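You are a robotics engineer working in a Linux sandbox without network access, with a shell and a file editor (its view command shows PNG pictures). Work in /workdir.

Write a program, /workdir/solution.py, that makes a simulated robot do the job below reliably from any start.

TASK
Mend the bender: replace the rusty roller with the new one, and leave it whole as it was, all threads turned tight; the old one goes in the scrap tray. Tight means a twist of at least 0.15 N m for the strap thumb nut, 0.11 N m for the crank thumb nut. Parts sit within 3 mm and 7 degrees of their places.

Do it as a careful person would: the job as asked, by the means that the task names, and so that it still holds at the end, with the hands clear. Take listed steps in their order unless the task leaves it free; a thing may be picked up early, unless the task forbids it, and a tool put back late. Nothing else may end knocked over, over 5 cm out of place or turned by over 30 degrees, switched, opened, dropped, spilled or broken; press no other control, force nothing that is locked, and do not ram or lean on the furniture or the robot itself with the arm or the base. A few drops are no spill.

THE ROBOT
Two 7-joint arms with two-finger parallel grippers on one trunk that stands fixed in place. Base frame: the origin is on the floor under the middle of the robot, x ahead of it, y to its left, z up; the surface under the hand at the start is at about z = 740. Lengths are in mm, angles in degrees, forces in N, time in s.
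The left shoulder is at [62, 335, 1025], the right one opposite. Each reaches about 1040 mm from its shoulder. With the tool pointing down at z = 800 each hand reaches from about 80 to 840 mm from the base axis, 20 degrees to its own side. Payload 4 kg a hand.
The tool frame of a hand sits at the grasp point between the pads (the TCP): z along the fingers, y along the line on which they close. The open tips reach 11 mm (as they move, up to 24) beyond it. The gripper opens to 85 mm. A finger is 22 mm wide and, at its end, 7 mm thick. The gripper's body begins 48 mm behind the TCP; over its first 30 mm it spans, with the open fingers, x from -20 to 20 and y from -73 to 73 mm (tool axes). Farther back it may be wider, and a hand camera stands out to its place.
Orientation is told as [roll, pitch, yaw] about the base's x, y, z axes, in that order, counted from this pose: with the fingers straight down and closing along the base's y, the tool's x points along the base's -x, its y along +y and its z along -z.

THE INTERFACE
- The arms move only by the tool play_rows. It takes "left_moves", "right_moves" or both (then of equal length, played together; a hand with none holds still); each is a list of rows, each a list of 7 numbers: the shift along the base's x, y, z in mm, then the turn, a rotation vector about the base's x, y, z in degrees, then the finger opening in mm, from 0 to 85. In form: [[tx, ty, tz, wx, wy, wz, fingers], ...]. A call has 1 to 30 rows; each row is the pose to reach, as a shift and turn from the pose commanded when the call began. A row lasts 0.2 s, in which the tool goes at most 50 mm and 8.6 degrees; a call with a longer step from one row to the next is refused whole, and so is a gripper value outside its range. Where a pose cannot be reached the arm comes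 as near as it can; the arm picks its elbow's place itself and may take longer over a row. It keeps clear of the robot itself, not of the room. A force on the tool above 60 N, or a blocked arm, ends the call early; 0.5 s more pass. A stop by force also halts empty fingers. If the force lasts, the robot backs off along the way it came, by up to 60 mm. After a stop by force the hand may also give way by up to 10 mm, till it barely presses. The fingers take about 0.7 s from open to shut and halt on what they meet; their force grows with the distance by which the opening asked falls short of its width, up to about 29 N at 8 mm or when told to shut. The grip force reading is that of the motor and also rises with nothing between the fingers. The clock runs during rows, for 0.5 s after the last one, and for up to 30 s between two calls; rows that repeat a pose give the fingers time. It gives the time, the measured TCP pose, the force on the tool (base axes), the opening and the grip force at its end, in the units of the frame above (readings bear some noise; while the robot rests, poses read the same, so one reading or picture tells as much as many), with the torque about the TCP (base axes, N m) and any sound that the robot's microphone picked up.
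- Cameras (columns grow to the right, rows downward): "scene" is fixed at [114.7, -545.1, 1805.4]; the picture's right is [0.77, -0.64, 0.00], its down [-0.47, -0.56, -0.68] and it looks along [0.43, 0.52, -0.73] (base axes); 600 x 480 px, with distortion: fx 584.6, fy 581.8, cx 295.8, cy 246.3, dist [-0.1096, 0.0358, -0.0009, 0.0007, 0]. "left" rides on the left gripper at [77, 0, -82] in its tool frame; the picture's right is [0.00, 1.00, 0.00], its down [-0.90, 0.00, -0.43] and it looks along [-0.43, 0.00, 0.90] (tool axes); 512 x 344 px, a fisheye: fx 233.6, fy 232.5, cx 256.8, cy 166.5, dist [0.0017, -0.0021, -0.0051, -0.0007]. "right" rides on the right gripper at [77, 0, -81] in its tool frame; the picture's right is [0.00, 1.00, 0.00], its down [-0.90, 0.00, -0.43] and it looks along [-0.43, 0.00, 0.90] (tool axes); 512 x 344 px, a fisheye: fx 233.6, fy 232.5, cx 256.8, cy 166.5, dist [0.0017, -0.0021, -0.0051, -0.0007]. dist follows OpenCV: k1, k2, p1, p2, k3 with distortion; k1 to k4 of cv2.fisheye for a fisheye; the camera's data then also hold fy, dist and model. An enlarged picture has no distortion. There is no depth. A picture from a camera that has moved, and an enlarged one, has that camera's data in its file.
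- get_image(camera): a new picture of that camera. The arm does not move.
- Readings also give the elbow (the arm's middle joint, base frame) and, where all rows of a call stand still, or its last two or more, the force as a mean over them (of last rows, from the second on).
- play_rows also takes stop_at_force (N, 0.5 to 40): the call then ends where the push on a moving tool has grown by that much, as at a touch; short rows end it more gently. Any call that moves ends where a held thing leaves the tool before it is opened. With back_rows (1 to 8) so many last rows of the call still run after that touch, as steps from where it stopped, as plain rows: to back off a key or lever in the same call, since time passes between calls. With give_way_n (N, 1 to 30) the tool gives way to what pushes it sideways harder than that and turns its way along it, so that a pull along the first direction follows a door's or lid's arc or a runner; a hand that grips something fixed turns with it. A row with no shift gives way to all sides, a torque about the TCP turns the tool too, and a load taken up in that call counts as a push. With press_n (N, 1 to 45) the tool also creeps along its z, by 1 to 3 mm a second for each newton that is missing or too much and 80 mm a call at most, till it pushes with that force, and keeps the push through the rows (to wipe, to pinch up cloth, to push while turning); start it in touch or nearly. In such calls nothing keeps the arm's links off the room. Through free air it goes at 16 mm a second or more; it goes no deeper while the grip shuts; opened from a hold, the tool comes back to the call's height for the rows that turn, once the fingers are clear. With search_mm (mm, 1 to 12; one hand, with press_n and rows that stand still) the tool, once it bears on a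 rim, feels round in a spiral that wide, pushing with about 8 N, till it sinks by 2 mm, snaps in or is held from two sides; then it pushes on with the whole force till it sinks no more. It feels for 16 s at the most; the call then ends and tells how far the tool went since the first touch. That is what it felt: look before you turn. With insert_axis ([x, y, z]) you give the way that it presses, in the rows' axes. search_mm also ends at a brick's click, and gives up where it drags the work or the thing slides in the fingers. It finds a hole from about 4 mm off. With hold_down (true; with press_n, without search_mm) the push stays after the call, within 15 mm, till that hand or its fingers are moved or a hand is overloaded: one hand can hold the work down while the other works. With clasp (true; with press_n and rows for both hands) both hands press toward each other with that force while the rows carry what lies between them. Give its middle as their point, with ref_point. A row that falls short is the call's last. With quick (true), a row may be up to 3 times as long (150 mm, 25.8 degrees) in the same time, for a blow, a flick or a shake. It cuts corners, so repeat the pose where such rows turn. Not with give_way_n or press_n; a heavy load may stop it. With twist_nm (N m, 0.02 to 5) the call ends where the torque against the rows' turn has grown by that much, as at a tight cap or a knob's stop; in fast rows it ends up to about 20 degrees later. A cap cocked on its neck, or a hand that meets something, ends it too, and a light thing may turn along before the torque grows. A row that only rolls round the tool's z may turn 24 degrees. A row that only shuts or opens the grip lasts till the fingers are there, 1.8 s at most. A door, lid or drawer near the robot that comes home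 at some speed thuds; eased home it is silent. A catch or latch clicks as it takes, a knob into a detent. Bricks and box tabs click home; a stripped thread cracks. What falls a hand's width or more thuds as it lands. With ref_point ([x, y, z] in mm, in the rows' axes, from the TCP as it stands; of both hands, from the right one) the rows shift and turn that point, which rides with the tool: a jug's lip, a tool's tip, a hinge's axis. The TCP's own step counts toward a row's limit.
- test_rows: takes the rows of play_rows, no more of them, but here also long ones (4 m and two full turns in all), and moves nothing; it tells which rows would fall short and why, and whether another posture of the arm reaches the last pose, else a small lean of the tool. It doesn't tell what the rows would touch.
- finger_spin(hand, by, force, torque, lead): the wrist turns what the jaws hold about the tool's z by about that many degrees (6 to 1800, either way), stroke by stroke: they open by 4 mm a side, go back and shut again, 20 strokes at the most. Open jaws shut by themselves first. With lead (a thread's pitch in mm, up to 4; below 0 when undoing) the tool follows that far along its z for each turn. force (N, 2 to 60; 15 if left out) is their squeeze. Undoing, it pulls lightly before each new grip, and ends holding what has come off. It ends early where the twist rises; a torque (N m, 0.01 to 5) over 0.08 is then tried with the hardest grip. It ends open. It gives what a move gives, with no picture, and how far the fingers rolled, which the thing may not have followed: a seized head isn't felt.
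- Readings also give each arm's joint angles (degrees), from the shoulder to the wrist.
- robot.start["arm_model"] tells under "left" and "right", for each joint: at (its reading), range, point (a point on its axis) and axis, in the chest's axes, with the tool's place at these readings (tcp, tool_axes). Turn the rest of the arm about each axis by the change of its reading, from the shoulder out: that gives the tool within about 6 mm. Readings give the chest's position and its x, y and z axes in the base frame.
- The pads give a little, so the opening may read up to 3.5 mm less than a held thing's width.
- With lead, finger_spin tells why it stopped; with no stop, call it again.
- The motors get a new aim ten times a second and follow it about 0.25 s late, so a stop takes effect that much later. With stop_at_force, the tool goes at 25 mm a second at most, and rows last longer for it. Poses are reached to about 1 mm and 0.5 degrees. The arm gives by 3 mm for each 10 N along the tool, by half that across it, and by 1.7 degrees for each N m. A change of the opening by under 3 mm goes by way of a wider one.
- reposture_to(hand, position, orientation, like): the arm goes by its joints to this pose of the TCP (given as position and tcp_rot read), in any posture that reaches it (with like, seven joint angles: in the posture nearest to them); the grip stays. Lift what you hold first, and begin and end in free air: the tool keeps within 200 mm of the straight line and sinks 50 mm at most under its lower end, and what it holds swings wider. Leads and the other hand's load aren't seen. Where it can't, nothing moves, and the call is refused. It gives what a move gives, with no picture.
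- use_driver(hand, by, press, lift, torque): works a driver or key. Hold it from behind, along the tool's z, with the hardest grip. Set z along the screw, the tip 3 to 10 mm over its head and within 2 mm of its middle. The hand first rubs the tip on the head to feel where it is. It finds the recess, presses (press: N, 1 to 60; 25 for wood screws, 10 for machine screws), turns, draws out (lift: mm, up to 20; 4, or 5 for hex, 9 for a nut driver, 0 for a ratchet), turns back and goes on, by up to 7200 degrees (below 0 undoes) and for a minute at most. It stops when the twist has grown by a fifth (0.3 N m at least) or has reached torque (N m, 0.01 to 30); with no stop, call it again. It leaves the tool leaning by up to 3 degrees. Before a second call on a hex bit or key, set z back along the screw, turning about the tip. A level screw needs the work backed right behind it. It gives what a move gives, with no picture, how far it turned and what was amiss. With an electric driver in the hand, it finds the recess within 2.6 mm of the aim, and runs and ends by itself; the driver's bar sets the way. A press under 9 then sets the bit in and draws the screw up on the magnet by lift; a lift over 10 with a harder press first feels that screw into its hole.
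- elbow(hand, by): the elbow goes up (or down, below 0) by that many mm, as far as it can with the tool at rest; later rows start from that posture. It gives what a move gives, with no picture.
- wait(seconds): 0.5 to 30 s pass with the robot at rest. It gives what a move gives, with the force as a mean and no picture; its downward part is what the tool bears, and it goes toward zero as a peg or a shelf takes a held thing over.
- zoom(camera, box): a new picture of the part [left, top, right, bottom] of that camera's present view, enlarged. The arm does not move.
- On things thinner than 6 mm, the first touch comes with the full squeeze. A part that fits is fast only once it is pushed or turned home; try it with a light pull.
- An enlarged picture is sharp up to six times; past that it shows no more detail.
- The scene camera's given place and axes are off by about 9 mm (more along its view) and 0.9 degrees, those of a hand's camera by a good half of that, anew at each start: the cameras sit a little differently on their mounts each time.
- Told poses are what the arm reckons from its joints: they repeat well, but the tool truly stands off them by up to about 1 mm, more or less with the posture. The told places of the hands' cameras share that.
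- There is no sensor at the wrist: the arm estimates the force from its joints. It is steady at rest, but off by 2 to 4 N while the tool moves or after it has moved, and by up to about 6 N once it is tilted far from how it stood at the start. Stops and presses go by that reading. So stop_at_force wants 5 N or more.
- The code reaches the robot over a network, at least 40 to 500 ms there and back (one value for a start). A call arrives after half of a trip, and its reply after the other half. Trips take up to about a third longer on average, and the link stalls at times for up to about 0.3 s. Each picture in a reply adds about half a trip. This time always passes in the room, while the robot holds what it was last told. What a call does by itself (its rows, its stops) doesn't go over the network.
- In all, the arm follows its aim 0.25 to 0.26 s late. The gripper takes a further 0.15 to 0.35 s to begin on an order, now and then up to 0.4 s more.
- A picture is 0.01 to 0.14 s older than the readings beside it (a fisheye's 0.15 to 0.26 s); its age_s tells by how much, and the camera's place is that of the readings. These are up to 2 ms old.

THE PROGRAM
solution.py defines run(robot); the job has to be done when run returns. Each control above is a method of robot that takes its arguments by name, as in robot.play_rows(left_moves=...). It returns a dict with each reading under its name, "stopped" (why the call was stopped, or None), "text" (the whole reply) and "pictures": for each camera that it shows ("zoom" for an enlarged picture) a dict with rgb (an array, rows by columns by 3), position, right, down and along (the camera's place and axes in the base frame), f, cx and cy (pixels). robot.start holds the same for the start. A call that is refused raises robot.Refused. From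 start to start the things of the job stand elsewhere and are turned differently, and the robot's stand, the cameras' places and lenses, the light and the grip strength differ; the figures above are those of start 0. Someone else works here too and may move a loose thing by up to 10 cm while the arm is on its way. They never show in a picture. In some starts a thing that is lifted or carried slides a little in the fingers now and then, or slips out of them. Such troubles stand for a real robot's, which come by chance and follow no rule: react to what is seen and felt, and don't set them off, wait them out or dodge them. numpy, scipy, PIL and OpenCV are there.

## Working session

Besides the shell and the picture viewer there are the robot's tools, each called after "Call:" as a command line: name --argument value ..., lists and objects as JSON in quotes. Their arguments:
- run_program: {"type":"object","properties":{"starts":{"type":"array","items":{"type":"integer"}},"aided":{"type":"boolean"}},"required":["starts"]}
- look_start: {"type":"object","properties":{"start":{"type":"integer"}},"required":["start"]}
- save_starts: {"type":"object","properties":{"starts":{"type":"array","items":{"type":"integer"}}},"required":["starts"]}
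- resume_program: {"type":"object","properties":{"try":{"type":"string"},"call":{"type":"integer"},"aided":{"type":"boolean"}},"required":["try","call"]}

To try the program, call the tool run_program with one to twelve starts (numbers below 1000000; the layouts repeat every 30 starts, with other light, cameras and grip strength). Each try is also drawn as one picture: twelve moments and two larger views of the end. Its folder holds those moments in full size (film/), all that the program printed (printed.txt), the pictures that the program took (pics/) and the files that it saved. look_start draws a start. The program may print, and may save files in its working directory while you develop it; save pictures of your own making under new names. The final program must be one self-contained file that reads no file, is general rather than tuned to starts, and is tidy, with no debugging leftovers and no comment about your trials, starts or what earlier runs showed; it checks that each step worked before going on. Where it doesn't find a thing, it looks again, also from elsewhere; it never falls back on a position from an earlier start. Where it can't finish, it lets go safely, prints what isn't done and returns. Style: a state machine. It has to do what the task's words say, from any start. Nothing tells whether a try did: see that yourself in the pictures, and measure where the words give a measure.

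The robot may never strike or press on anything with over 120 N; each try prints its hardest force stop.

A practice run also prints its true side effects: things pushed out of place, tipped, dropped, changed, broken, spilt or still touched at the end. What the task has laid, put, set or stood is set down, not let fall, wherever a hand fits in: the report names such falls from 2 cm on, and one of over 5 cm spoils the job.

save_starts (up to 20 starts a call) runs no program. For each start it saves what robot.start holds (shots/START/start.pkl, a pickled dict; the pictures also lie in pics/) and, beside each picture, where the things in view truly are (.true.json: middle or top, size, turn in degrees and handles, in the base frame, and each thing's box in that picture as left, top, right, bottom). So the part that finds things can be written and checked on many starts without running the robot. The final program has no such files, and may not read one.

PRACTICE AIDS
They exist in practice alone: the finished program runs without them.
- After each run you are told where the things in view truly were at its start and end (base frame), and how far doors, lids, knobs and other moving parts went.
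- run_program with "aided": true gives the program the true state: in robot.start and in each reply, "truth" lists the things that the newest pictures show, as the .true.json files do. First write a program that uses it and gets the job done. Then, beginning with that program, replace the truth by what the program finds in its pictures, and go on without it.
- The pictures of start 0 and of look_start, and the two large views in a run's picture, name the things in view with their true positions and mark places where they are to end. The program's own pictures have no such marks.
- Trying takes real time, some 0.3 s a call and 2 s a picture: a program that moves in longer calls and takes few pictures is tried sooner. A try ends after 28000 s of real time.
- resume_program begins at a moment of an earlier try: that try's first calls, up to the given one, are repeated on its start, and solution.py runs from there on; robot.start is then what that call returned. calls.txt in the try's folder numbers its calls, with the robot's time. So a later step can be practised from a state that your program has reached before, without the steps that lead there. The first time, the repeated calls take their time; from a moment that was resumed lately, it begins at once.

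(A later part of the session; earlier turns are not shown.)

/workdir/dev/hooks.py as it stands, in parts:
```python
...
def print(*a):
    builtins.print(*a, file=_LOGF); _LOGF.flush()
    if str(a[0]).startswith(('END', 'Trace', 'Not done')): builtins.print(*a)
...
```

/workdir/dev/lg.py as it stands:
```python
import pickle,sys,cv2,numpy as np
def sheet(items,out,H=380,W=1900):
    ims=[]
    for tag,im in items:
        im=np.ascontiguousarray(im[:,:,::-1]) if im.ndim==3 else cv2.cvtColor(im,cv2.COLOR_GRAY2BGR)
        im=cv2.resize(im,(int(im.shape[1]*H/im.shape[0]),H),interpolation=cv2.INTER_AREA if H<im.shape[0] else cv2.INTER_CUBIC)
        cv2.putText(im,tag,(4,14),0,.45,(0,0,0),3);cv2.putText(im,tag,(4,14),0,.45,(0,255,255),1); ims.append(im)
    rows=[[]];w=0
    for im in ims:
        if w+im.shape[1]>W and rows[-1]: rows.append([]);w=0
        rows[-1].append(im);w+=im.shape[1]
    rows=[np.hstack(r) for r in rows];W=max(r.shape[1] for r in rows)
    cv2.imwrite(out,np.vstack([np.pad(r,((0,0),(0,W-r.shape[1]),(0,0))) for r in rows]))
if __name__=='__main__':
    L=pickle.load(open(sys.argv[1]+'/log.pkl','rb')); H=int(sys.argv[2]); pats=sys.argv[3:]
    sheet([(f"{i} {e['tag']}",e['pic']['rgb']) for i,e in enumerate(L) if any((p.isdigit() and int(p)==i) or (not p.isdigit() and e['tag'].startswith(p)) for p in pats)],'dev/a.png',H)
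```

```bash
cd /workdir; cat src/e_scene*
```

```text
# ---------------------------------------------------------------- the bench

FINE = 2, 1.5, 1, 0.7, 0.5, 0.5     # shrinking reaches of a fit
GOOD_FIT = 0.6                      # share of an outline that has to lie on edges
FRONT, BACK, WALL = 210, 100, 385   # from the spindle to the bench's front edge, the things behind, the left wall
LOOKOUTS = (-40, 30), (-20, 200), (-20, -170), (-130, 150), (-130, -120)


class Scene:
    """What is known of the things on the bench, the looking that finds it out, and the ways among them."""

    def __init__(self, arm):
        self.arm = arm
        self.bender, self.tray = Thing("bender", FRAME, ON_BENDER), Thing("scrap tray", TRAY)
        self.old = Thing("rusty roller", RUSTY_ROLLER, ON_BENDER, shift(z=32), 110)
        self.new = Thing("new roller", BRASS_ROLLER, LOOSE, shift(z=32), 110)
        self.crank = Thing("crank", CRANK, ON_BENDER, shift(z=84) @ turn("z", 180), 110)
        self.strap = Thing("top strap", STRAP, ON_BENDER, shift(z=54) @ turn("z", 90), 110)
        self.upper = [
            self.strap,
            Thing("right strap thumb nut", BLACK_NUT, ON_BENDER, shift(0, -58, 62), 72, pitch=1.0, tight=0.15),
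            Thing("left strap thumb nut", BLACK_NUT, ON_BENDER, shift(0, 58, 62), 72, pitch=1.0, tight=0.15),
            self.crank,
            Thing("crank thumb nut", RED_NUT, ON_BENDER, shift(z=98), 110, pitch=1.25, tight=0.11)]
        self.things = [self.bender, self.tray, self.old, self.new, *self.upper]
        self.held, self.grip = None, np.eye(4)
        self.overview = None

    def seat(self, part):
        return self.bender.pose @ part.seat

    def set_bender(self, pose):
        self.bender.pose = pose
        for part in (self.old, *self.upper):
            part.pose = self.seat(part)

    def standing(self, but=None):
        return [t for t in self.things if t.pose is not None and t is not but and t is not self.held]

    def others(self, but=None):
        return [(t.shape.solids, t.pose) for t in self.standing(but)]

    def cloud(self, but=None):
        return np.vstack([apply(t.pose, t.shape.points) for t in self.standing(but)])

    # ---- ways

    def effort(self, hand, opening, cloud):
        """How awkward a pose of the hand is; infinite where it is out of reach or touches something."""
        arm, (x, y) = self.arm, self.bender.pose[:2, 3]
        wrist, twist = apply(hand, (0, 0, WRIST)) - arm.shoulder, arm.twist(hand)
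        elbow = arm.shoulder[1] + 0.35 * wrist[1] - 1.7 * twist
        if not (REACH[0] < np.linalg.norm(wrist) < REACH[1] and -90 < twist < 215 and elbow < y + WALL - 70):
            return math.inf
        body, local = apply(hand, corners(HAND_BODY)), apply(np.linalg.inv(hand), cloud)
        behind = max(x + BACK, hand[0, 3] + 30) + 0.65 * (body[:, 2] - BENCH) - body[:, 0]
        gap = min(behind.min(), (y + WALL - body[:, 1]).min(), (body[:, 2] - BENCH).min(),
                  *(box.distance(local) for box in finger_boxes(opening) + HAND_BODY))
        if gap < 1.0:
            return math.inf
        return max(twist, -2.5 * twist) / 150 + tilt_of(hand) / 8 + 25 / gap

    def easiest(self, hands, opening, but=None):
        """The least awkward of the hand's poses, with its effort."""
        cloud = self.cloud(but)
        return min(((self.effort(hand, opening, cloud), hand) for hand in hands), key=lambda entry: entry[0])

    def travel(self, target, opening=None):
        """Goes to target, as high on the way as the hand and its load need to clear all things."""
        arm, cloud = self.arm, self.cloud()
        arm.aim = arm.pose
        boxes = finger_boxes(arm.width if self.held else max(arm.width, opening or 0)) + HAND_BODY
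        if self.held:
            load = apply(self.grip, self.held.shape.points)
            boxes.append(Box(load.min(0), load.max(0)))
        for height in np.arange(BENCH, BENCH + 330, 6):
            ends = [raised(T, max(0, height - T[2, 3])) for T in (arm.pose, target)]
            way = [ends[0], *arm.path(*ends, step=15)]
            if (all(apply(T, corners(boxes))[:, 2].min() > BENCH + 58 for T in way)
                    and all(box.distance(apply(np.linalg.inv(T), cloud)) > 10 for T in way for box in boxes)):
                break
        if opening is not None and not np.allclose(ends[0], arm.pose):
            arm.go(ends[0])
        arm.go(*ends, target, opening=opening)

    def holds(self, part):
        """For each lean of the hand, the easiest way to grip a part where it lies: (effort, hand)."""
        shape, T = part.shape, part.pose
        contact = apply(T, shape.contact)
        yaws = np.arange(0, 360, 15) if not shape.period else yaw_of(T) + np.arange(0, 360, shape.period)
        for lean in (0, 10, 20, 30, -15):
            room = shape.contact[2] - shape.floor - 11 * abs(math.sin(math.radians(lean)))
            depth = min(shape.depth, room / math.cos(math.radians(lean)))
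            yield self.easiest([shift(*contact) @ turn("z", yaw) @ turn("y", lean) @ shift(z=TIP - depth)
                                for yaw in yaws], shape.width + 16, but=part)

    def hands_for(self, shape, pose, grip, twists=range(-60, 181, 30)):
        """The poses of the hand that bring a shape, held in grip, to pose or to one that looks the same."""
        hand = pose @ np.linalg.inv(grip)
        if shape.period:
            angles = np.arange(0, 360, shape.period)
        else:
            angles = np.array(twists) - self.arm.twist(hand)
        return [moved(pose, [0, 0, 0, 0, 0, angle]) @ np.linalg.inv(grip) for angle in angles]

    def seating(self, part, grip):
        """The hand's pose that puts a part on its seat, or a nut on the start of its thread: (effort, hand)."""
        seat = raised(self.seat(part), TURNS * part.pitch)
        if part is self.crank:
            seat = seat @ turn("z", CRANK_DRAG)
        if tilt_of(grip) > (9 if part.pitch else 36):
            return math.inf, None
        if part.pitch:
            return 0.0, self.hands_for(part.shape, seat, grip, [TWIST[1]])[0]
        return self.easiest(self.hands_for(part.shape, seat, grip), part.shape.width + 12, but=part)

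    def scrapping(self, grip):
        """The hand's pose that sets the rusty roller down in the tray: (effort, hand)."""
        toward = self.arm.shoulder[:2] - self.tray.pose[:2, 3]
        options = []
        for nearer in (0, 15):
            spot = shift(*(self.tray.pose[:2, 3] + nearer * toward / np.linalg.norm(toward)), BENCH + 4)
            effort, hand = self.easiest(self.hands_for(self.old.shape, spot, grip), 30, but=self.old)
            options.append((effort + nearer / 20, hand))
        return min(options, key=lambda entry: entry[0])

    def bare_spot(self, shape, grip, taken):
        """The hand's pose that sets a shape down near the bender, away from the points taken: (effort, hand)."""
        x, y = self.bender.pose[:2, 3]
        things, options = cKDTree(taken[:, :2]), []
        clutter = np.linalg.norm(self.overview.edge_field(4.0), axis=2)
        yaws = {0: [0], 180: [0, 90], 360: [180, 210, 240]}[shape.period]
        for dx, dy, yaw in grid(range(-165, 61, 15), range(-210, 271, 15), yaws):
            pose = shift(x + dx, y + dy, BENCH) @ turn("z", yaw) @ shape.rests[0]
            points = apply(pose, shape.points)
            room = things.query(points[::3, :2])[0].min()
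            border = min(points[:, 0].min() - x + FRONT, x + BACK - points[:, 0].max(),
                         y + WALL - 60 - points[:, 1].max())
            if room > 16 and border > 22 and not self.over_tray(pose):
                busy = sample(clutter, self.overview.project(apply(pose, shape.outside))).mean()
                options.append((math.hypot(dx, dy) / 70 + 50 / (room - 12) + 55 / (border - 12) + 5 * busy, pose))
        best = math.inf, None
        for cost, pose in sorted(options, key=lambda entry: entry[0]):
            if cost + 1.5 < best[0]:
                effort, hand = self.easiest(self.hands_for(shape, pose, grip, (0, 45, 90, 180)), shape.width + 16)
                best = min(best, (cost + effort, hand), key=lambda entry: entry[0])
        return best

    def parking(self):
        """Where the hand sets its load down, leaving room for the long strap while that is yet to come off."""
        taken = self.cloud()
        if self.strap.where == self.old.where == ON_BENDER:
            grip = shift(z=STRAP.depth - STRAP.contact[2] - TIP)
            effort, hand = self.bare_spot(STRAP, grip, taken)
            if effort < math.inf:
                taken = np.vstack([taken, apply(hand @ grip, STRAP.points)])
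        return self.bare_spot(self.held.shape, self.grip, taken)

    def over_tray(self, pose):
        tray = self.tray.pose
        return tray is not None and np.abs(apply(np.linalg.inv(tray), pose[:3, 3])[:2]).max() < 50

    def over_pin(self, part, pose):
        return part.seat is not None and apart(pose, self.seat(part)) < 12

    # ---- looking

    def view(self, thing=None, pose=None, margin=10):
        """A picture from where the hand is: all of it, or an enlargement of a thing at pose."""
        arm = self.arm
        in_hand = [(finger_boxes(arm.width, 1.0), arm.pose)]
        if self.held:
            in_hand.append((self.held.shape.solids, arm.pose @ self.grip))
        if thing is None:
            return View(arm.picture(), arm.pose, arm.mount, in_hand)
        points = apply(pose, thing.shape.points)
        return View(arm.picture(np.vstack([points + margin * way for way in (*np.eye(3), *-np.eye(3))])),
                    arm.pose, arm.mount, in_hand)

    def look_from(self, x, y):
        """Takes the overview from high above a place."""
        arm, place = self.arm, shift(x, y, BENCH + 325)
        while np.linalg.norm(apply(arm.facing(place, lean=12), (0, 0, WRIST)) - arm.shoulder) > REACH[1]:
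            place = shift(x=-10) @ place
        if arm.pose[2, 3] < BENCH + 230:
            arm.go(raised(arm.aim, BENCH + 230 - arm.pose[2, 3]))
        arm.straighten(arm.facing(place, lean=12))
        arm.go(opening=85)
        self.overview = self.view()

    def refine(self, thing, guess, views, half, rise=0):
        """A thing's pose within half of guess and up to rise above it, with the share of its outline that is met."""
        shape, others = thing.shape, self.others(thing)
        turns, droop = bool(shape.period) or abs(guess[2, 2]) < 0.9, 2 * (shape is CRANK and len(views) > 1)
        motions = grid(span(half, 1.5), span(half, 1.5), np.arange(rise + 1), [0], [0], span(12 * turns, 2.5))
        marks = sum(rate_poses(view, shape.solids, guess, motions, 2.0, others) for view in views)
        start = moved(guess, motions[marks.argmax()])
        return fit_pose(views, shape.solids, start, [half / 3, half / 3, 4 * bool(rise), droop, droop, 4 * turns],
                        np.maximum(FINE, shape.slack), others)

    def look_closely(self, thing, guess, rise=0):
        """Looks at guess from above; where the thing is there, notes its pose and tells so."""
        middle = shift(*apply(guess, thing.shape.points).mean(0))
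        effort, hand = self.easiest([self.arm.facing(middle, twist, lean) @ shift(37, 0, 138)
                                     for twist in (0, 45, 90) for lean in (0, 12, 25, 38)], 85)
        if effort == math.inf:
            return False
        self.travel(hand)
        pose, met = self.refine(thing, guess, [self.view(thing, guess, 14)], 1.5 if rise else 15, rise)
        twins = [t for t in self.standing(thing) if t.shape.width == thing.shape.width and apart(t.pose, pose) < 15]
        if met < GOOD_FIT or twins:
            return False
        thing.pose = pose
        return True

    def seems_there(self, thing):
        """Whether the overview shows a thing about where it was."""
        if thing.pose is None:
            return False
        motions = level_motions(6, 2)
        edges = rate_poses(self.overview, thing.shape.solids, thing.pose, motions, 3.0, self.others(thing))
        pose = moved(thing.pose, motions[edges.argmax()])
        return edges.max() * colour_mark(self.overview, thing.shape, pose[None])[0] > 0.2

    def search(self, thing):
        """Finds a thing anew: where it was, else among what the lookouts show. Tells whether it did."""
        if thing.pose is not None and self.over_pin(thing, thing.pose):
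            if self.look_closely(thing, self.seat(thing), rise=20):
                thing.where = ON_BENDER
                return True
        elif thing.pose is not None and self.look_closely(thing, thing.pose):
            return True
        thing.pose, (x, y) = None, self.bender.pose[:2, 3]
        spots = grid(x + np.arange(-FRONT, 300, 5), y + np.arange(-440, WALL, 5), [BENCH])
        known = [apply(t.pose, t.shape.points)[:, :2] for t in self.standing(thing)]
        spots = spots[cKDTree(np.vstack(known)).query(spots[:, :2])[0] > 6]
        for dx, dy in LOOKOUTS:
            self.look_from(x + dx, y + dy)
            for mark, guess in likely_poses(self.overview, thing.shape, spots, self.others(thing))[:3]:
                if mark > 0.15 and self.look_closely(thing, guess):
                    return True
        return False

    def measure_grip(self):
        """Looks how the load now lies in the fingers; tells whether it could be made out."""
        arm, shape = self.arm, self.held.shape
        points = apply(arm.pose @ self.grip, shape.points)
        picture = arm.picture(np.vstack([points + (0, 0, 5), points - (0, 0, 5)]))
        view = View(picture, np.eye(4), arm.mount, [(finger_boxes(arm.width, 1.0), np.eye(4))])
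        ray = apply(self.grip, shape.contact) - view.eye
        ray = ray * (1, 0, 1) / np.linalg.norm(ray)
        slides = grid(span(9, 0.6), span(10, 2))
        fits = []
        for depth in (0, -2.5, 2.5, -5, 5, 8):
            motions = np.c_[depth * ray + slides[:, :1] * np.cross(ray, (0, 1, 0)), slides[:, 1:] * (0, 1, 0)]
            marks = rate_poses(view, shape.solids, self.grip, motions, 1.0) - 0.012 * np.abs(slides[:, 1])
            grip, met = fit_pose([view], shape.solids, moved(self.grip, motions[marks.argmax()]),
                                 [3, 0.5, 3, 0.5, 4 if shape.period else 1, 0.5], FINE[1:])
            fits.append((met - 0.005 * np.linalg.norm(row(self.grip, grip, 0)), grip))
        met, grip = max(fits, key=lambda entry: entry[0])
        if met > GOOD_FIT:
            self.grip = grip
        return met > GOOD_FIT


def between_pads(shape, grip):
    """A part's pose in the hand once the pads have pushed it to their middle and square to them."""
    x, _, z = apply(grip, shape.contact)
    pitch = math.degrees(math.atan2(grip[0, 2], grip[2, 2]))
    flip = 180 * (shape.period > 0 and grip[1, 1] < 0)
    return shift(x, 0, z) @ turn("y", pitch) @ turn("z", flip) @ shift(*-shape.contact)
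```

```bash
cd /workdir; cat src/f_job*
```

```text
# ---------------------------------------------------------------- the job

STROKE = TWIST[1] - TWIST[0]
PATIENCE = 7        # mishaps with one thing after which the job is given up


class Job:
    """The state machine: each state is a method that gives the next one, or None at the end."""

    def __init__(self, robot):
        self.robot, self.arm = robot, Arm(robot)
        self.scene = Scene(self.arm)
        self.part = self.scene.bender

    # ---- finding the work

    def begin(self):
        park_right_arm(self.robot)
        return self.find_bender

    def find_bender(self):
        scene = self.scene
        spots = grid(np.arange(300, 800, 8), np.arange(-150, 450, 8), [BENCH])
        for x, y in ((500, 180), (600, 100), (420, 250), (480, -50))[scene.bender.mishaps % 4:]:
            scene.look_from(x, y)
            for mark, pose in likely_poses(scene.overview, FRAME, spots)[:1]:
                if mark > 0.12:
                    scene.set_bender(pose)
                    return self.calibrate
        raise Trouble("the bender is not to be seen")

    def calibrate(self):
        """Sees the bender from four sides, which gives both its place and the camera's place on the hand."""
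        scene, arm, views = self.scene, self.arm, []
        for twist, aside, height in ((-40, 60, 200), (-40, 0, 170), (140, 0, 170), (140, 60, 200)):
            scene.travel(arm.facing(raised(scene.bender.pose, height), twist) @ shift(aside))
            views.append(scene.view(scene.bender, scene.bender.pose, 0))
        marks = [scene.bender] + [part for part in scene.upper if part is not scene.crank]
        motions, rows, shifts = level_motions(21, 1.5), [0.15 * np.eye(3, 5)], [np.zeros(3)]
        for view in views:
            rating = sum(rate_poses(view, t.shape.solids, t.pose, motions, 2.0, scene.others(t)) for t in marks)
            ray = raised(scene.bender.pose, 70)[:3, 3] - view.eye
            across = np.eye(3) - np.outer(ray, ray) / (ray @ ray)
            rows.append(across @ np.c_[-view.pose[:3, :3], np.eye(3, 2)])
            shifts.append(across @ motions[rating.argmax(), :3])
        rough = np.linalg.lstsq(np.vstack(rows), np.concatenate(shifts), rcond=None)[0]
        mount, bender = arm.mount @ shift(*rough[:3]), shift(*rough[3:]) @ scene.bender.pose

        def place(q):
            scene.set_bender(bender @ shift(*q[6:8]) @ turn("z", q[8]))
            for view in views:
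                view.pose = view.hand @ mount @ small_motion(q)
            return [(view, t.shape.solids, t.pose, scene.others(t) + view.in_hand) for view in views for t in marks]

        q, met = fit_edges(place, [8, 8, 8, 1, 1, 1, 10, 10, 5], (4, 3) + FINE)
        place(q)
        if met < GOOD_FIT - 0.1:
            raise Trouble("the bender could not be made out")
        arm.mount = mount @ small_motion(q)
        pose, met = scene.refine(scene.crank, scene.crank.pose, views[-1:], 1.5)
        if met > GOOD_FIT:
            scene.crank.seat = shift(z=scene.crank.seat[2, 3]) @ turn("z", yaw_of(pose) - yaw_of(scene.bender.pose))
        scene.bender.checked = True
        return self.survey

    def survey(self):
        """Makes sure where the loose things are."""
        scene = self.scene
        scene.look_from(*(scene.bender.pose[:2, 3] + LOOKOUTS[0]))
        for thing in [t for t in scene.things if t.where == LOOSE and (t.doubted or not scene.seems_there(t))]:
            self.part, thing.doubted = thing, False
            if not scene.search(thing):
                raise Trouble(f"the {thing.name} is not to be seen")
        return self.plan

    def plan(self):
        """Chooses the part to work on: down to the rusty roller, then up from the new one."""
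        scene = self.scene
        if any(thing.mishaps >= PATIENCE for thing in scene.things):
            return self.give_up
        if scene.old.where == ON_BENDER:
            self.part = next(p for p in (*scene.upper[::-1], scene.old) if p.where == ON_BENDER)
            return self.unscrew if self.part.pitch else self.take
        self.part = part = next((p for p in (scene.old, scene.new, *scene.upper) if not p.checked), scene.crank)
        if part.checked:
            return self.check_crank
        if part.where == ON_BENDER:
            return self.tighten if part.pitch else self.check_seat
        return self.unscrew if part.where == JAMMED and part.pitch else self.take

    # ---- taking and setting down

    def destination(self, grip):
        """The state that brings the part, held in grip, to its end, and how awkward that is."""
        scene = self.scene
        if self.part is scene.old:
            return self.scrap, scene.scrapping(grip)[0]
        if scene.old.where == ON_BENDER:
            return self.park, 0.0
        return self.put_on, scene.seating(self.part, grip)[0]

    def take(self):
        scene, part, shape = self.scene, self.part, self.part.shape
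        if not scene.look_closely(part, part.pose):
            raise Trouble(f"the {part.name} is not where it was")
        options = []
        for effort, hand in scene.holds(part):
            if effort < math.inf:
                onward = self.destination(between_pads(shape, np.linalg.inv(hand) @ part.pose))[1]
                options.append((effort + min(onward, 40), hand))
        if not options:
            raise Trouble(f"the hand cannot get at the {part.name}")
        hand = min(options, key=lambda entry: entry[0])[1]
        scene.travel(raised(hand, 36), shape.width + 16)
        pose, met = scene.refine(part, part.pose, [scene.view(part, part.pose)], 6)
        if met < GOOD_FIT - 0.1 or apart(pose, part.pose) > 3:
            raise Trouble(f"the {part.name} is not where it was")
        self.close_on(hand)
        self.take_up()
        return self.lift

    def close_on(self, hand):
        arm, part = self.arm, self.part
        arm.home_in(raised(hand, 18))
        if arm.feel(hand, 8) and arm.pose[2, 3] > hand[2, 3] + 2.5:
            raise Trouble(f"the fingers met something above the {part.name}")
        arm.set_fingers(0)
        if abs(arm.width - part.shape.width) > 4.5:
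            raise Trouble(f"the fingers missed the {part.name}")

    def take_up(self):
        scene, part = self.scene, self.part
        scene.held, scene.grip = part, between_pads(part.shape, np.linalg.inv(self.arm.pose) @ part.pose)

    def has_load(self):
        return self.arm.width > self.scene.held.shape.width - 5

    def check_load(self):
        if not self.has_load():
            raise Trouble(f"the {self.part.name} slipped out of the fingers")

    def lift(self):
        """Draws the part off its pin, or up from the bench."""
        scene, arm, part = self.scene, self.arm, self.part
        top = arm.aim[2, 3] + (BENCH + part.pin + 8 - part.pose[2, 3] if scene.over_pin(part, part.pose) else 15)
        for _ in range(4):
            stuck = arm.feel(raised(arm.aim, top - arm.aim[2, 3]), 14)
            self.check_load()
            if not stuck:
                part.where = IN_HAND
                state, effort = self.destination(scene.grip)
                return state if effort < math.inf else self.park
        self.let_go(part.where)
        raise Trouble(f"the {part.name} is stuck")

    def let_go(self, where):
        scene, arm = self.scene, self.arm
        part, scene.held = scene.held, None
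        part.pose, part.where = arm.pose @ scene.grip, where
        arm.set_fingers(arm.width + 14)

    def set_down(self, hand, where):
        """Lowers the load till it rests, and lets go."""
        arm, scene = self.arm, self.scene
        self.check_load()
        arm.go(raised(hand, 14))
        for force in (5, 8):
            touched = arm.feel(raised(hand, -7), force)
            self.check_load()
            if touched and arm.pose[2, 3] < hand[2, 3] + 9:
                self.let_go(where)
                self.part.pose = hand @ scene.grip
                arm.go(raised(arm.aim, 40))
                return
        raise Trouble(f"the {self.part.name} did not come to rest")

    def park(self):
        effort, hand = self.scene.parking()
        if effort == math.inf:
            raise Trouble(f"there is no room to put the {self.part.name} down")
        self.scene.travel(raised(hand, 30))
        self.set_down(hand, LOOSE)
        return self.survey

    def scrap(self):
        """Sets the rusty roller down in the tray."""
        scene, tray = self.scene, self.scene.tray
        if not scene.look_closely(tray, tray.pose):
            raise Trouble("the scrap tray is not where it was")
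        effort, hand = scene.scrapping(scene.grip)
        if effort == math.inf:
            raise Trouble("the hand cannot get at the scrap tray")
        scene.travel(raised(hand, 55))
        pose, met = scene.refine(tray, tray.pose, [scene.view(tray, tray.pose)], 9)
        if met < GOOD_FIT - 0.1 or apart(pose, tray.pose) > 6:
            raise Trouble("the scrap tray is not where it was")
        self.set_down(hand, IN_TRAY)
        self.check_scrap()
        return self.survey

    def check_scrap(self):
        scene, old = self.scene, self.scene.old
        old.checked = (scene.look_closely(old, old.pose) and scene.look_closely(scene.tray, scene.tray.pose)
                       and scene.over_tray(old.pose))
        if not old.checked:
            old.where = LOOSE
            raise Trouble("the rusty roller is not in the tray")

    # ---- building up

    def put_on(self):
        """Brings the part over its pin and down on its seat, or a nut to the start of its thread."""
        scene, arm, part = self.scene, self.arm, self.part
        entry = part.pin - part.seat[2, 3] - TURNS * part.pitch
        scene.travel(raised(scene.seating(part, scene.grip)[1], entry + 22))
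        self.check_load()
        if not scene.measure_grip():
            raise Trouble(f"the {part.name} lies oddly in the fingers")
        effort, hand = scene.seating(part, scene.grip)
        if effort == math.inf:
            raise Trouble(f"the {part.name} has turned in the fingers")
        arm.go(raised(hand, entry + 18))
        arm.home_in(raised(hand, entry + 5))
        if not self.push_home(hand):
            arm.feel_for_hole()
            self.check_load()
            if part.pitch:
                hand = shift(*(arm.pose[:2, 3] - hand[:2, 3])) @ hand
                arm.go(raised(arm.aim, 18))
                arm.home_in(raised(hand, entry + 5))
            if not self.push_home(hand):
                raise Trouble(f"the {part.name} does not go on")
        if part.pitch:
            return self.start_thread
        self.let_go(ON_BENDER)
        return self.check_seat

    def push_home(self, hand):
        """Lowers the load straight down, a little harder where it catches; tells whether it came to hand's height."""
        arm = self.arm
        for force in (6, 10):
            arm.feel(raised(arm.aim, hand[2, 3] - 5 - arm.aim[2, 3]), force)
            self.check_load()
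            if arm.pose[2, 3] < hand[2, 3] + (1.8 if self.part.pitch else 4):
                return True
        return False

    def check_seat(self):
        """Looks whether the part is down on its seat."""
        scene, arm, part = self.scene, self.arm, self.part
        seat, views = scene.seat(part), []
        for twist in (0, 150, 75):
            scene.travel(arm.facing(raised(seat, 105), twist) @ shift(10), 85)
            views.append(scene.view(part, seat))
            pose, met = scene.refine(part, seat, views, 1.5, rise=16)
            if met > GOOD_FIT - 0.1 and pose[2, 3] < seat[2, 3] + 1.5 + 0.5 * len(views):
                part.pose, part.checked = seat, True
                return self.survey
        if met < GOOD_FIT - 0.1:
            part.where, part.pose = LOOSE, seat
            raise Trouble(f"the {part.name} is not on the bender")
        part.where, part.pose = JAMMED, pose
        raise Trouble(f"the {part.name} is not down on its seat")

    # ---- threads

    def reach_nut(self, twist):
        hand = self.nut_hand(twist)
        self.scene.travel(raised(hand, 36), self.part.shape.width + 13)
        self.close_on(hand)

    def nut_hand(self, twist):
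        shape = self.part.shape
        return self.arm.facing(raised(self.part.pose, shape.contact[2] + TIP - shape.depth), twist)

    def turns_left(self):
        return (self.part.pose[2, 3] - self.scene.seat(self.part)[2, 3]) / self.part.pitch

    def wind(self, turns):
        """Follows the nut's height for so many turns (above 0 undoes); gives by how much it changed."""
        nut, before = self.part, self.turns_left()
        after = np.clip(before + turns, 0, TURNS + 0.3)
        nut.pose = raised(self.scene.seat(nut), after * nut.pitch)
        return (after - before) * nut.pitch

    def comes_up(self):
        """Pulls lightly at what the fingers hold; where that is fast, the hand goes back."""
        arm = self.arm
        aim, height = arm.aim, arm.pose[2, 3]
        for pull, rise in ((6, 1.0), (12, 5.0)):
            arm.play([raised(aim, pull)])
            if arm.pose[2, 3] < height + rise:
                arm.play([aim])
                return False
        return True

    def unscrew(self):
        arm, nut = self.arm, self.part
        self.reach_nut(TWIST[0])
        for _ in range(14):
            arm.roll(STROKE, self.wind(STROKE / 360), opening=0)
            height = arm.pose[2, 3]
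            if self.turns_left() > TURNS - 0.3 and self.comes_up():
                nut.pose = raised(nut.pose, arm.pose[2, 3] - height)
                self.take_up()
                return self.lift
            arm.roll(-STROKE, opening=nut.shape.width + 10)
        raise Trouble(f"the {nut.name} does not come off")

    def start_thread(self):
        """Gives the nut its first stroke, about its own axis, and tries whether the thread has taken."""
        scene, arm, nut = self.scene, self.arm, self.part
        start, lead = arm.aim @ scene.grip, nut.pitch * 240 / 360
        arm.play([moved(start, [0, 0, -(lead + 1) * k, 0, 0, -240 * k]) @ np.linalg.inv(scene.grip)
                  for k in np.linspace(0, 1, 31)[1:]])
        self.check_load()
        if self.comes_up():
            raise Trouble(f"the {nut.name} did not take the thread")
        self.let_go(ON_BENDER)
        nut.pose = raised(scene.seat(nut), TURNS * nut.pitch - lead)
        return self.tighten

    def twist_borne(self, enough, opening):
        """Turns on at a nut in small steps, over one of its flats at most: gives the twist that it stood against."""
        arm = self.arm
        slack, peak = arm.torque, -math.inf
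        arm.set_fingers(0)
        for _ in range(13):
            arm.roll(-4)
            peak = max(peak, arm.torque)
            if peak > slack + enough + 0.1:
                break
        arm.set_fingers(opening)
        return peak - max(slack, arm.torque)

    def tighten(self):
        """Turns the nut down stroke by stroke till it stands against a twist well above the one asked for."""
        arm, nut = self.arm, self.part
        wide, enough, halted = nut.shape.width + 10, nut.tight + 0.15 / (1 + nut.mishaps), False
        self.reach_nut(TWIST[1])
        arm.set_fingers(wide)
        for _ in range(14):
            if (halted or self.turns_left() < 0.01) and self.twist_borne(enough, wide) > enough:
                nut.pose = self.scene.seat(nut)
                return self.check_seat
            angle = arm.twist(arm.aim) - TWIST[0]
            arm.roll(-angle, self.wind(-angle / 360), opening=0, twist_nm=0.35)
            halted = bool(arm.stopped)
            if halted:
                arm.set_fingers(wide)
                arm.go(self.nut_hand(arm.twist(arm.pose)))
            arm.roll(TWIST[1] - arm.twist(arm.aim), opening=wide)
        raise Trouble(f"the {nut.name} does not come tight")

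    # ---- finishing

    def check_crank(self):
        """Looks whether the crank points as it did."""
        scene, crank = self.scene, self.part
        if not scene.look_closely(crank, crank.pose, rise=1):
            raise Trouble("the crank could not be made out")
        return self.inspect if abs(self.crank_error()) < 2.5 else self.turn_crank

    def crank_error(self):
        return wrap(yaw_of(self.part.pose) - yaw_of(self.scene.seat(self.part)))

    def turn_crank(self):
        """Turns the crank back to its place; its nut then has to be tried again."""
        scene, arm, crank = self.scene, self.arm, self.part
        crank.mishaps += 1
        effort, hand = min(scene.holds(crank), key=lambda entry: entry[0])
        if effort == math.inf:
            raise Trouble("the hand cannot get at the crank")
        scene.travel(raised(hand, 36), crank.shape.width + 16)
        self.close_on(hand)
        self.take_up()
        arm.go(scene.seat(crank) @ np.linalg.inv(crank.pose) @ arm.aim)
        self.let_go(ON_BENDER)
        crank.pose, scene.upper[-1].checked = scene.seat(crank), False
        arm.go(raised(arm.aim, 40))
        return self.plan

    def inspect(self):
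        scene, self.part = self.scene, self.scene.old
        self.check_scrap()
        scene.look_from(*(scene.bender.pose[:2, 3] + LOOKOUTS[0]))
        print("The bender is mended.")
        return None

    # ---- mishaps

    def recover(self, trouble):
        print(f"Mishap: {trouble}.")
        self.part.mishaps += 1
        self.part.doubted = True
        return self.give_up if self.part.mishaps > PATIENCE + 2 else self.get_clear

    def get_clear(self):
        """Lifts the hand from whatever it was at, and chooses how to go on."""
        scene, arm = self.scene, self.arm
        arm.aim = arm.pose
        if scene.held and not self.has_load():
            self.let_go(LOOSE)
            if not scene.over_pin(self.part, self.part.pose):
                self.part.pose = raised(self.part.pose, BENCH - self.part.pose[2, 3])
        if not scene.held:
            arm.set_fingers(min(85, arm.width + 14))
        arm.feel(raised(arm.aim, np.clip(BENCH + 190 - arm.pose[2, 3], 0, 110)), 20)
        if scene.held:
            return self.park
        if self.part.mishaps >= PATIENCE:
            return self.give_up
        return self.survey if scene.bender.checked else self.find_bender

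    def give_up(self):
        """Sets down what the hand holds, takes the hand away and tells what is left."""
        scene, arm = self.scene, self.arm
        try:
            arm.aim = arm.pose
            if scene.held:
                arm.feel(raised(arm.aim, BENCH + TIP - arm.pose[2, 3]), 6)
            arm.set_fingers(min(85, arm.width + 14))
            arm.feel(raised(arm.aim, BENCH + 260 - arm.pose[2, 3]), 20)
        except (Trouble, self.robot.Refused) as trouble:
            print(f"Mishap: {trouble}.")
        left = [p.name for p in (scene.old, scene.new, *scene.upper) if not p.checked or p.mishaps >= PATIENCE]
        print(f"Not done: {', '.join(left)}.")
        return None


def run(robot):
    job = Job(robot)
    state = job.begin
    while state:
        try:
            state = state()
        except (Trouble, robot.Refused) as trouble:
            state = job.recover(trouble)
```

```bash
cd /workdir; cat dev/hooks.py; cat dev/x2.py; cat dev/drops.py; cat dev/ov.py; ls runs
```

```text
# ======== dev hooks
import pickle, time, traceback, builtins
LOG = []; CUR = {'truth': [], 't': 0, 'job': None, 'calls': 0, 'elbow': (0, '')}
_LOGF = open('log.txt', 'w')
def print(*a):
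    builtins.print(*a, file=_LOGF); _LOGF.flush()
    if str(a[0]).startswith(('END', 'Trace', 'Not done')): builtins.print(*a)
NAMES = {'crank': 'bender crank', 'left strap thumb nut': 'strap thumb nut', 'right strap thumb nut': 'strap thumb nut', 'bender': 'guide roller'}
def R1(v, n=1): return str(np.round(np.asarray(v, float), n).tolist()).replace(' ', '')
class Proxy:
    def __init__(s, r): s.r = r; s.start = r.start; s.Refused = r.Refused
    def __getattr__(s, n):
        f = getattr(s.r, n)
        def g(**k):
            o = f(**k); CUR['calls'] += 1
            if 't' in o: CUR['t'] = o['t']; CUR['o'] = {a: b for a, b in o.items() if a.startswith('left')}
            if 'left_elbow' in o: CUR['elbow'] = max(CUR['elbow'], (o['left_elbow'][1], f"c{CUR['calls']}"))
            if o.get('truth') and n in ('zoom', 'get_image'): CUR['truth'] = o['truth']
            if n in ('zoom', 'get_image'):
                p = dict(list(o['pictures'].values())[0]); p['rgb'] = cv2.imencode('.png', p['rgb'])[1]
                j = CUR['job']
                LOG.append(dict(pic=p, hand=j.arm.pose, mount=j.arm.mount, width=j.arm.width, truth=o.get('truth'), state=CUR.get('state'), part=j.part and j.part.name, t=CUR['t'], call=CUR['calls'], grip=j.scene.grip, held=j.scene.held and j.scene.held.name, poses={t.name: t.pose for t in j.scene.things}))
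            extra = [l for l in o['text'].split('\n') if l and not l.startswith(('left', 'right', 'chest', 't:', 'stops so'))] if 't' in o else []
            extra = [l for l in extra if not ('stop_at_force' in k and 'as much as was asked' in l) and 'torque grew' not in l]
            if extra: print('      !', CUR['calls'], n, '; '.join(extra)[:200], 'at', o.get('left_position'))
            return o
        return g
def verr(thing, pose):
    ts = [t for t in CUR['truth'] if t['name'] == NAMES.get(thing.name, thing.name) and 'centre' in t]
    if not ts or thing.name == 'bender': return ''
    p = apply(pose, thing.shape.points); c = apply(pose, (thing.shape.points.min(0) + thing.shape.points.max(0)) / 2)
    if thing.name == 'crank': c = apply(pose, (29.5, 0, 20))
    t = min(ts, key=lambda t: np.linalg.norm(c - t['centre']))
    y = f" dyaw {wrap(yaw_of(pose) - t['yaw'], thing.shape.period):.1f}" if thing.shape.period else ''
    return f"err {R1(c - t['centre'])}{y} tilt {t['tilt']}"
def hook(cls, name):
    def deco(f):
        orig = getattr(cls, name)
        def g(self, *a, **k): return f(orig, self, *a, **k)
        g.__name__ = name; setattr(cls, name, g)
    return deco
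@hook(Scene, 'refine')
def _(orig, s, thing, guess, view, half, rise=0, **k):
    pose, met = orig(s, thing, guess, view, half, rise, **k); LOG[-1].update(fit=(thing.name, guess, pose, met))
    print(f'    see#{len(LOG)-1} {thing.name} met {met:.2f} at {R1(pose[:3,3])} yaw {yaw_of(pose):.1f} tilt {tilt_of(pose):.0f}', verr(thing, pose)); return pose, met
@hook(Scene, 'measure_grip')
def _(orig, s):
    g = s.grip; ok = orig(s); LOG[-1].update(fit=(s.held.name, s.arm.pose @ g, s.arm.pose @ s.grip, ok))
    print(f'    hand#{len(LOG)-1} {s.held.name} ok {ok} slid {R1(row(g, s.grip, 0)[:6])} yaw {yaw_of(s.arm.pose):.0f}', verr(s.held, s.arm.pose @ s.grip)); return ok
@hook(Scene, 'search')
def _(orig, s, thing):
    print('    search', thing.name); return orig(s, thing)
@hook(Job, 'push_home')
def _(orig, s, hand):
    ok = orig(s, hand); print(f'    push {ok} off {R1(s.arm.pose[:3,3] - hand[:3,3])} F {CUR["o"]["left_ft_force"]}'); return ok
@hook(Job, 'twist_borne')
def _(orig, s, *a):
    v = orig(s, *a); print(f'    twist {v:.2f} left {s.turns_left():.2f}')
    if s.part.name == 'crank thumb nut': peek(s, 'after test')
    return v
def peek(job, label):
    if not job.robot.start.get('truth'): return
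    o = job.robot.r.get_image(camera='left'); CUR['calls'] += 1
    print('    peek', label, [(t['name'][:8], t['yaw'], t['tilt'], t['centre'][2]) for t in o['truth'] if 'crank' in t['name']])
@hook(Job, 'wind')
def _(orig, s, turns):
    if turns < 0 and s.part.name == 'crank thumb nut' and (s.turns_left() < 1.5 or s.turns_left() > 5): peek(s, f'left {s.turns_left():.2f}')
    return orig(s, turns)
@hook(Job, 'comes_up')
def _(orig, s):
    z = s.arm.pose[2, 3]; play = s.arm.play; got = []
    def spy(*a, **k):
        play(*a, **k); got.append((round(s.arm.pose[2, 3] - z, 1), CUR['o']['left_ft_force'][2]))
    s.arm.play = spy
    try: ok = orig(s)
    finally: del s.arm.play
    print(f'    pull {ok} rise/F {got[0][0]} {got[0][1]}'); return ok
@hook(Arm, 'feel_for_hole')
def _(orig, s):
    a = s.pose; orig(s); print('    spiral', R1(s.pose[:3, 3] - a[:3, 3]))
_likely = likely_poses
def likely_poses(view, shape, spots, *a, **k):
    f = _likely(view, shape, spots, *a, **k); print(f'    likely#{len(LOG)-1}', [(round(float(m), 2), R1(p[:3, 3], 0), round(tilt_of(p))) for m, p in f[:3]]); return f
def make_job(robot): job = Job(robot); return job, job.begin
def run(robot):
    robot = Proxy(robot); job, state = make_job(robot); CUR['job'] = job; mishaps = 0
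    try:
        while state:
            CUR['state'] = state.__name__
            if state.__name__ != 'plan': print(f"{CUR['t']:.0f}s c{CUR['calls']} {state.__name__} {job.part and job.part.name}")
            try:
                name = state.__name__; state = state()
                if name == 'calibrate': print('    bender', R1(job.scene.bender.pose[:3, 3]), round(yaw_of(job.scene.bender.pose), 2), 'mount', R1(job.arm.mount[:3, 3]), verr(job.scene.upper[-1], job.scene.upper[-1].pose))
            except (Trouble, robot.Refused) as trouble:
                mishaps += 1; state = job.recover(trouble)
    except Exception:
        print(traceback.format_exc())
    finally:
        print('END t', CUR['t'], 'calls', CUR['calls'], 'mishaps', mishaps, 'elbow', CUR.get('elbow'), 'cpu', round(time.process_time()))
        pickle.dump(LOG, open('log.pkl', 'wb'))
RNG = None
def drop(s):
    global RNG
    scene, arm, part = s.scene, s.arm, s.part
    if RNG is None: RNG = np.random.default_rng(int(abs(s.robot.start['left_position'][0] * 10)))
    if part is scene.old: hand = scene.scrapping(scene.grip)[1]
    elif part is scene.new: hand = raised(scene.seating(part, scene.grip)[1], 80)
    else: hand = scene.parking()[1]
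    got = []; go = arm.go; arm.go = lambda *c, **k: got.extend(c)
    scene.travel(raised(hand, 30)); del arm.go
    step = RNG.choice([45, 22]); poses = [arm.aim]
    for c in got[:-1]:
        if not np.allclose(c, poses[-1], atol=1e-3): poses += arm.path(poses[-1], c, step)
    poses = poses[1:] + poses[-1:] * 2; poses = poses[:30]
    d = np.array([apart(p, scene.bender.pose) for p in poses]); want = RNG.uniform(5, 130)
    k = max(0, int(np.argmin(np.abs(d - want))) - 2); w = arm.width + 9
    arm.send([row(arm.aim, T, 0 if i < k else w) for i, T in enumerate(poses)], poses[-1])
    scene.held = None; part.where, part.pose, part.checked = IN_TRAY, None, True
    scene.look_from(*(scene.bender.pose[:2, 3] + LOOKOUTS[0])); first = len(LOG) - 1
    known = [apply(t.pose, (0, 0, 7)) for t in scene.standing() if t.shape is part.shape] + CUR.setdefault('gone', [])
    ts = [t for t in CUR['truth'] if t['name'] == NAMES.get(part.name, part.name) and all(np.linalg.norm(q - t['centre']) > 4 for q in known)]
    if ts:
        t = ts[0]; c = np.array(t['centre'])
        if part.shape is BLACK_NUT: CUR['gone'].append(c)
        print(f"DROP {part.name[:12]:12s} step {step} at {want:.0f} h {(poses[k] @ scene.grip)[2, 3] - BENCH:.0f} -> {R1(c - scene.bender.pose[:3, 3], 0)} tilt {t['tilt']} #{first}")
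        LOG[first]['drop'] = (part.name, t)
        mid = shift(*(c + RNG.normal(0, 4, 3)))
        for tw in ((0, 30, -30), (150, 180, 120)):
            effort, hand = scene.easiest([arm.facing(mid, twist, lean) @ shift(37, 0, 138) for twist in tw for lean in (0, 12, 25, -12)], 85)
            if effort < math.inf:
                scene.travel(hand); r = np.linalg.norm(np.ptp(part.shape.points, axis=0)) / 2 + 15
                arm.picture(mid[:3, 3] + np.vstack([np.eye(3), -np.eye(3)]) * r); LOG[-1]['mid'] = mid[:3, 3]
    else: print('DROP', part.name, 'not seen')
    return None if part is scene.new else s.survey
Job.park = Job.scrap = Job.put_on = drop
exec(open('/workdir/dev/ov.py').read().split("if __name__")[0])
def drops(run='018', starts=(1,4,5,7,8,10,12,14,16,17,19,20)):
    for s in starts:
        L=load(f'{run}_start{s}')
        for i,e in enumerate(L):
            if 'drop' in e and e['drop'][1]['centre'][2]>700:
                close=[c for c in L[i+1:i+3] if 'mid' in c]
                yield dict(id=f'{s}#{i}',name=e['drop'][0],truth=e['drop'][1],over=e,close=close)
import time,pickle,sys
exec(open('/workdir/dev/sol.py').read())
sys.path.insert(0,'/workdir/dev')
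from lg import sheet
SH={'crank':CRANK,'top strap':STRAP,'scrap tray':TRAY,'new roller':BRASS_ROLLER,'rusty roller':RUSTY_ROLLER,'crank thumb nut':RED_NUT,'left strap thumb nut':BLACK_NUT,'right strap thumb nut':BLACK_NUT,'bender':FRAME}
def load(run):
    L=pickle.load(open(f'/workdir/runs/{run}/log.pkl','rb'))
    return L
def getview(e,held=True):
    p=dict(e['pic']); p['rgb']=cv2.imdecode(p['rgb'],1); ih=[(finger_boxes(e['width'],1.0),e['hand'])]
    if held and e['held'] and not ('fit' in e and e['fit'][0]==e['held']): ih.append((SH[e['held']].solids,e['hand']@e['grip']))
    return View(p,e['hand'],e['mount'],ih)
def others(e,name): return [(SH[n].solids,T) for n,T in e['poses'].items() if T is not None and n!=name and n!=e['held']]
def overlay(e,pose=None,name=None,k=3,crop=True,solids=None):
    v=getview(e); im=cv2.resize(v.rgb,None,fx=k,fy=k,interpolation=cv2.INTER_CUBIC)
    if 'fit' not in e and pose is None: return v.rgb
    name=name or e['fit'][0]; T=e['fit'][2] if pose is None else pose
    p,t=outline(solids or SH[name].solids,T,v.eye,1.0,others(e,name)+list(v.in_hand)); u,n=v.normals(apply(T,p),t@T[:3,:3].T)
    sc=v.scale(T[:3,3]); off,w=v.nearest_edges(u,n,0.5*sc); ok=(np.abs(off)<max(.45*sc,1))*w
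    for a,o in zip(u,ok): cv2.circle(im,tuple(int(round(x)) for x in np.clip((a+.5)*k-.5,-9,9999)),2,(0,255,0) if o>.5 else (255,0,255),-1)
    if crop:
        a=np.maximum(u.min(0)*k-30,0).astype(int); b=(u.max(0)*k+30).astype(int); im=im[a[1]:b[1],a[0]:b[0]]
    return im
if __name__=='__main__':
    L=load(sys.argv[1]); H=int(sys.argv[2])
    sheet([(i,overlay(L[abs(int(i))],crop=int(i)>0)) for i in sys.argv[3:]],'/workdir/dev/a.png',H)
002_start1
004_start1
005_start1
006_start1
007_start1
008_start1
009_start1
009_start9
010_start1
011_start1
012_start1
012_start4
012_start5
012_start9
013_start0
013_start9
014_start0
014_start11
014_start13
014_start15
014_start18
014_start2
014_start21
014_start24
014_start26
014_start3
014_start6
014_start7
015_start24
016_start0
016_start11
016_start13
016_start15
016_start18
016_start2
016_start21
016_start26
016_start28
016_start3
016_start6
016_start7
017_start7
018_start1
018_start10
018_start12
018_start14
018_start16
018_start17
018_start19
018_start20
018_start4
018_start5
018_start7
018_start8
```

```bash
cd /workdir; ls runs/018_start1; grep -n -B8 -A8 "strap slipped" runs/018_start1/log.txt | cut -c1-200; sed -n 165,178p runs/018_start1/calls.txt | cut -c1-260; echo; grep -n -B8 -A4 "strap slipped" runs/016_start7/log.txt | cut -c1-200;  sed -n 330,342p runs/016_start7/calls.txt | cut -c1-260
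```

```text
calls.txt
film
film.png
log.pkl
log.txt
pics
printed.txt
solution.py
37-420s c155 drop right strap thumb nut
38-      ! 156 play_rows heard: thud at [411.1, 110.0, 854.0]
39-DROP right strap  step 45 at 37 h 87 -> [-185.0,138.0,-728.0] tilt 90 #24
40-433s c160 survey right strap thumb nut
41-435s c163 take top strap
42-    see#26 top strap met 0.98 at [545.4,109.8,794.0] yaw 89.8 tilt 0 err [-0.6,-0.2,0.1] dyaw -0.2 tilt 0
43-    see#27 top strap met 0.97 at [545.7,109.8,794.0] yaw 89.7 tilt 0 err [-0.3,-0.2,0.1] dyaw -0.3 tilt 0
44-447s c172 lift top strap
45:Mishap: the top strap slipped out of the fingers.
46-450s c173 get_clear top strap
47-456s c176 survey top strap
48-    search top strap
49-    see#29 top strap met 0.98 at [545.8,110.6,794.1] yaw 90.7 tilt 0 err [-0.2,0.6,0.2] dyaw -0.3 tilt 0
50-466s c182 take top strap
51-    see#30 top strap met 0.99 at [545.7,110.3,794.1] yaw 90.7 tilt 0 err [-0.3,0.3,0.2] dyaw -0.3 tilt 0
52-    see#31 top strap met 0.89 at [546.0,110.5,794.1] yaw 90.3 tilt 0 err [-0.0,0.5,0.2] dyaw -0.7 tilt 0
53-478s c191 lift top strap
165 436.5 s zoom
166 440.7 s play_rows
167 440.8 s zoom
168 441.8 s play_rows
169 442.6 s play_rows
170 443.4 s play_rows
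171 444.8 s play_rows
172 446.8 s play_rows
173 449.5 s play_rows
174 450.7 s play_rows
175 452.0 s play_rows
176 455.8 s play_rows
177 456.8 s play_rows
178 462.8 s reposture_to

78-    pull True rise/F 3.9 0.8
79-840s c317 lift right strap thumb nut
80-841s c318 park right strap thumb nut
81-853s c324 survey right strap thumb nut
82-859s c328 take top strap
83-    see#19 top strap met 0.99 at [597.2,159.5,794.0] yaw 89.8 tilt 0 err [1.2,-0.5,0.1] dyaw -0.2 tilt 0
84-    see#20 top strap met 0.88 at [596.6,159.6,794.0] yaw 89.5 tilt 0 err [0.6,-0.4,0.1] dyaw -0.5 tilt 0
85-870s c337 lift top strap
86:Mishap: the top strap slipped out of the fingers.
87-874s c338 get_clear top strap
88-879s c341 survey top strap
89-887s c345 take rusty roller
90-    see#22 rusty roller met 0.36 at [584.4,161.2,772.0] yaw -0.3 tilt 0 err [-11.4,1.2,-0.7] tilt 0
330 861.0 s zoom
331 865.0 s play_rows
332 865.1 s zoom
333 866.0 s play_rows
334 866.7 s play_rows
335 867.5 s play_rows
336 868.9 s play_rows
337 870.5 s play_rows
338 873.7 s play_rows
339 874.9 s play_rows
340 876.2 s play_rows
341 878.8 s play_rows
342 879.7 s play_rows
```

```bash
cd /workdir; head -3 runs/018_start1/calls.txt; cat > solution.py <<'E'
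import numpy as np
def run(robot):
    s=robot.start
    print(s['text'][:900])
    rows=[[0,0,5.0*k,0,0,0,0] for k in range(1,3)]
    for i in range(6):
        o=robot.play_rows(left_moves=rows, stop_at_force=14)
        t=robot.get_image(camera='left')
        print(o['left_position'],o['left_grip_width'],o['left_grip_force'],o['left_ft_force'],o['stopped'],[(x['centre'],x['tilt']) for x in t['truth'] if x['name']=='top strap'])
E
```

```text
1 2.8 s play_rows
2 12.2 s reposture_to
3 13.0 s play_rows
```

Call:
resume_program --try "018_start1" --call 172 --aided true

```text
start 1: the program ran to its end; ended at 455 s after 12 calls; force stops 0; side effects: fb nut1 on the floor; picture: runs/019_start1/film.png
truly, at the start (base frame, mm): guide roller middle [514.0, 140.0, 780.0], turned -90.0 degrees; guide roller middle [514.0, 80.0, 780.0], turned -90.0 degrees; new roller middle [417.0, 27.0, 766.0], turned 1.0 degrees; top strap middle [546.0, 110.0, 798.0], turned -90.0 degrees; bender crank middle [516.0, 110.0, 843.0], turned 180.0 degrees; strap thumb nut middle [546.0, 168.0, 809.0], turned -90.0 degrees; strap thumb nut middle [546.0, 52.0, 809.0], turned -90.0 degrees; crank thumb nut middle [546.0, 110.0, 846.0], turned -90.0 degrees; rusty roller middle [546.0, 110.0, 798.0], turned -90.0 degrees; tray top [598.0, -91.0, 744.0], turned -71.0 degrees; scrap tray middle [598.0, -91.0, 755.0], turned -71.0 degrees; ukulele neck block middle [688.0, -290.0, 766.0], turned -90.0 degrees
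truly, at the end (base frame, mm): guide roller middle [514.0, 140.0, 780.0], turned -90.0 degrees; guide roller middle [514.0, 80.0, 780.0], turned -90.0 degrees; new roller middle [417.0, 27.0, 766.0], turned 1.0 degrees; top strap middle [546.0, 110.0, 798.0], turned -90.0 degrees; bender crank middle [430.0, 172.0, 751.0], turned -45.0 degrees; strap thumb nut middle [460.0, 42.0, 747.0], turned -63.0 degrees; strap thumb nut middle [361.0, 248.0, 12.0], turned 21.0 degrees; crank thumb nut middle [495.0, -81.0, 747.0], turned 121.0 degrees; rusty roller middle [546.0, 110.0, 798.0], turned -90.0 degrees; tray top [598.0, -91.0, 744.0], turned -71.0 degrees; scrap tray middle [598.0, -91.0, 755.0], turned -71.0 degrees; leaflet middle [859.0, 183.0, 873.0], turned -84.0 degrees; ukulele neck block middle [688.0, -290.0, 766.0], turned -90.0 degrees
t: 446.8
left_position: [545.7, 109.6, 819.3]
left_tcp_rot: [0.5, 0.2, -90.4]
left_ft_force: [-0.5, -1.5, 0.2]
left_mean force: [-0.52, -1.44, 0.44]
left_torque: [0.37, -0.11, -0.02]
left_grip_width: 30.0
left_grip_force: 43.7
left_joint angles: [30.7, 43.6, 10.6, 86.6, -9.0, 50.2, -106.9]
left_elbow: [313.0, 186.0, 1328.9]
right_position: [349.9, -340.0, 1100.1]
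right_tcp_rot: [0.0, 0.1, -40.2]
right_ft_force: [0.0, -1.0, -1.4]
right_mean force: [-0.01, -1.24, -1.38]
right_torque: [0.02, 0.01, 0.05]
right_grip_width: 85.1
right_grip_force: 0.0
right_joint angles: [-8.3, -2.9, -5.6, 99.3, -0.4, 83.6, 142.5]
right_elbow: [38.1, -332.0, 1445.1]
left joints allow a turn about the tool's z of: [330.0, -100.0]
chest position: [-0.1, 0.1, 1025.0]
chest axes: [[1.0, 0.0, 0.0], [0.0, 1.0, 0.0], [0.0, 0.0, 1.0]]
[545.4, 109.7, 829.9] 30.0 43.2 [-1.5, -1.0, -1.6] None [([546.0, 110.0, 808.0], 0)]
[545.3, 109.8, 839.2] 30.0 43.7 [-1.4, -0.8, -1.5] None [([546.0, 110.0, 818.0], 0)]
[545.8, 109.5, 850.0] 8.0 15.1 [-1.9, -0.2, 0.8] None [([546.0, 110.0, 798.0], 0)]
[545.9, 109.5, 850.0] 8.0 43.7 [-1.0, 0.0, 0.8] stopped in row 2 (left hand): the force on the tool changed by as much as was asked; the commanded pose now lies on the row's line, as far along as the tool got [([546.0, 110.0, 798.0], 0)]
[545.9, 109.5, 850.0] 8.0 43.4 [-0.5, -0.2, 0.0] stopped in row 2 (left hand): the force on the tool changed by as much as was asked; the commanded pose now lies on the row's line, as far along as the tool got [([546.0, 110.0, 798.0], 0)]
[545.9, 109.5, 850.0] 8.0 43.5 [0.3, -0.3, -0.1] stopped in row 2 (left hand): the force on the tool changed by as much as was asked; the commanded pose now lies on the row's line, as far along as the tool got [([546.0, 110.0, 798.0], 0)]
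```

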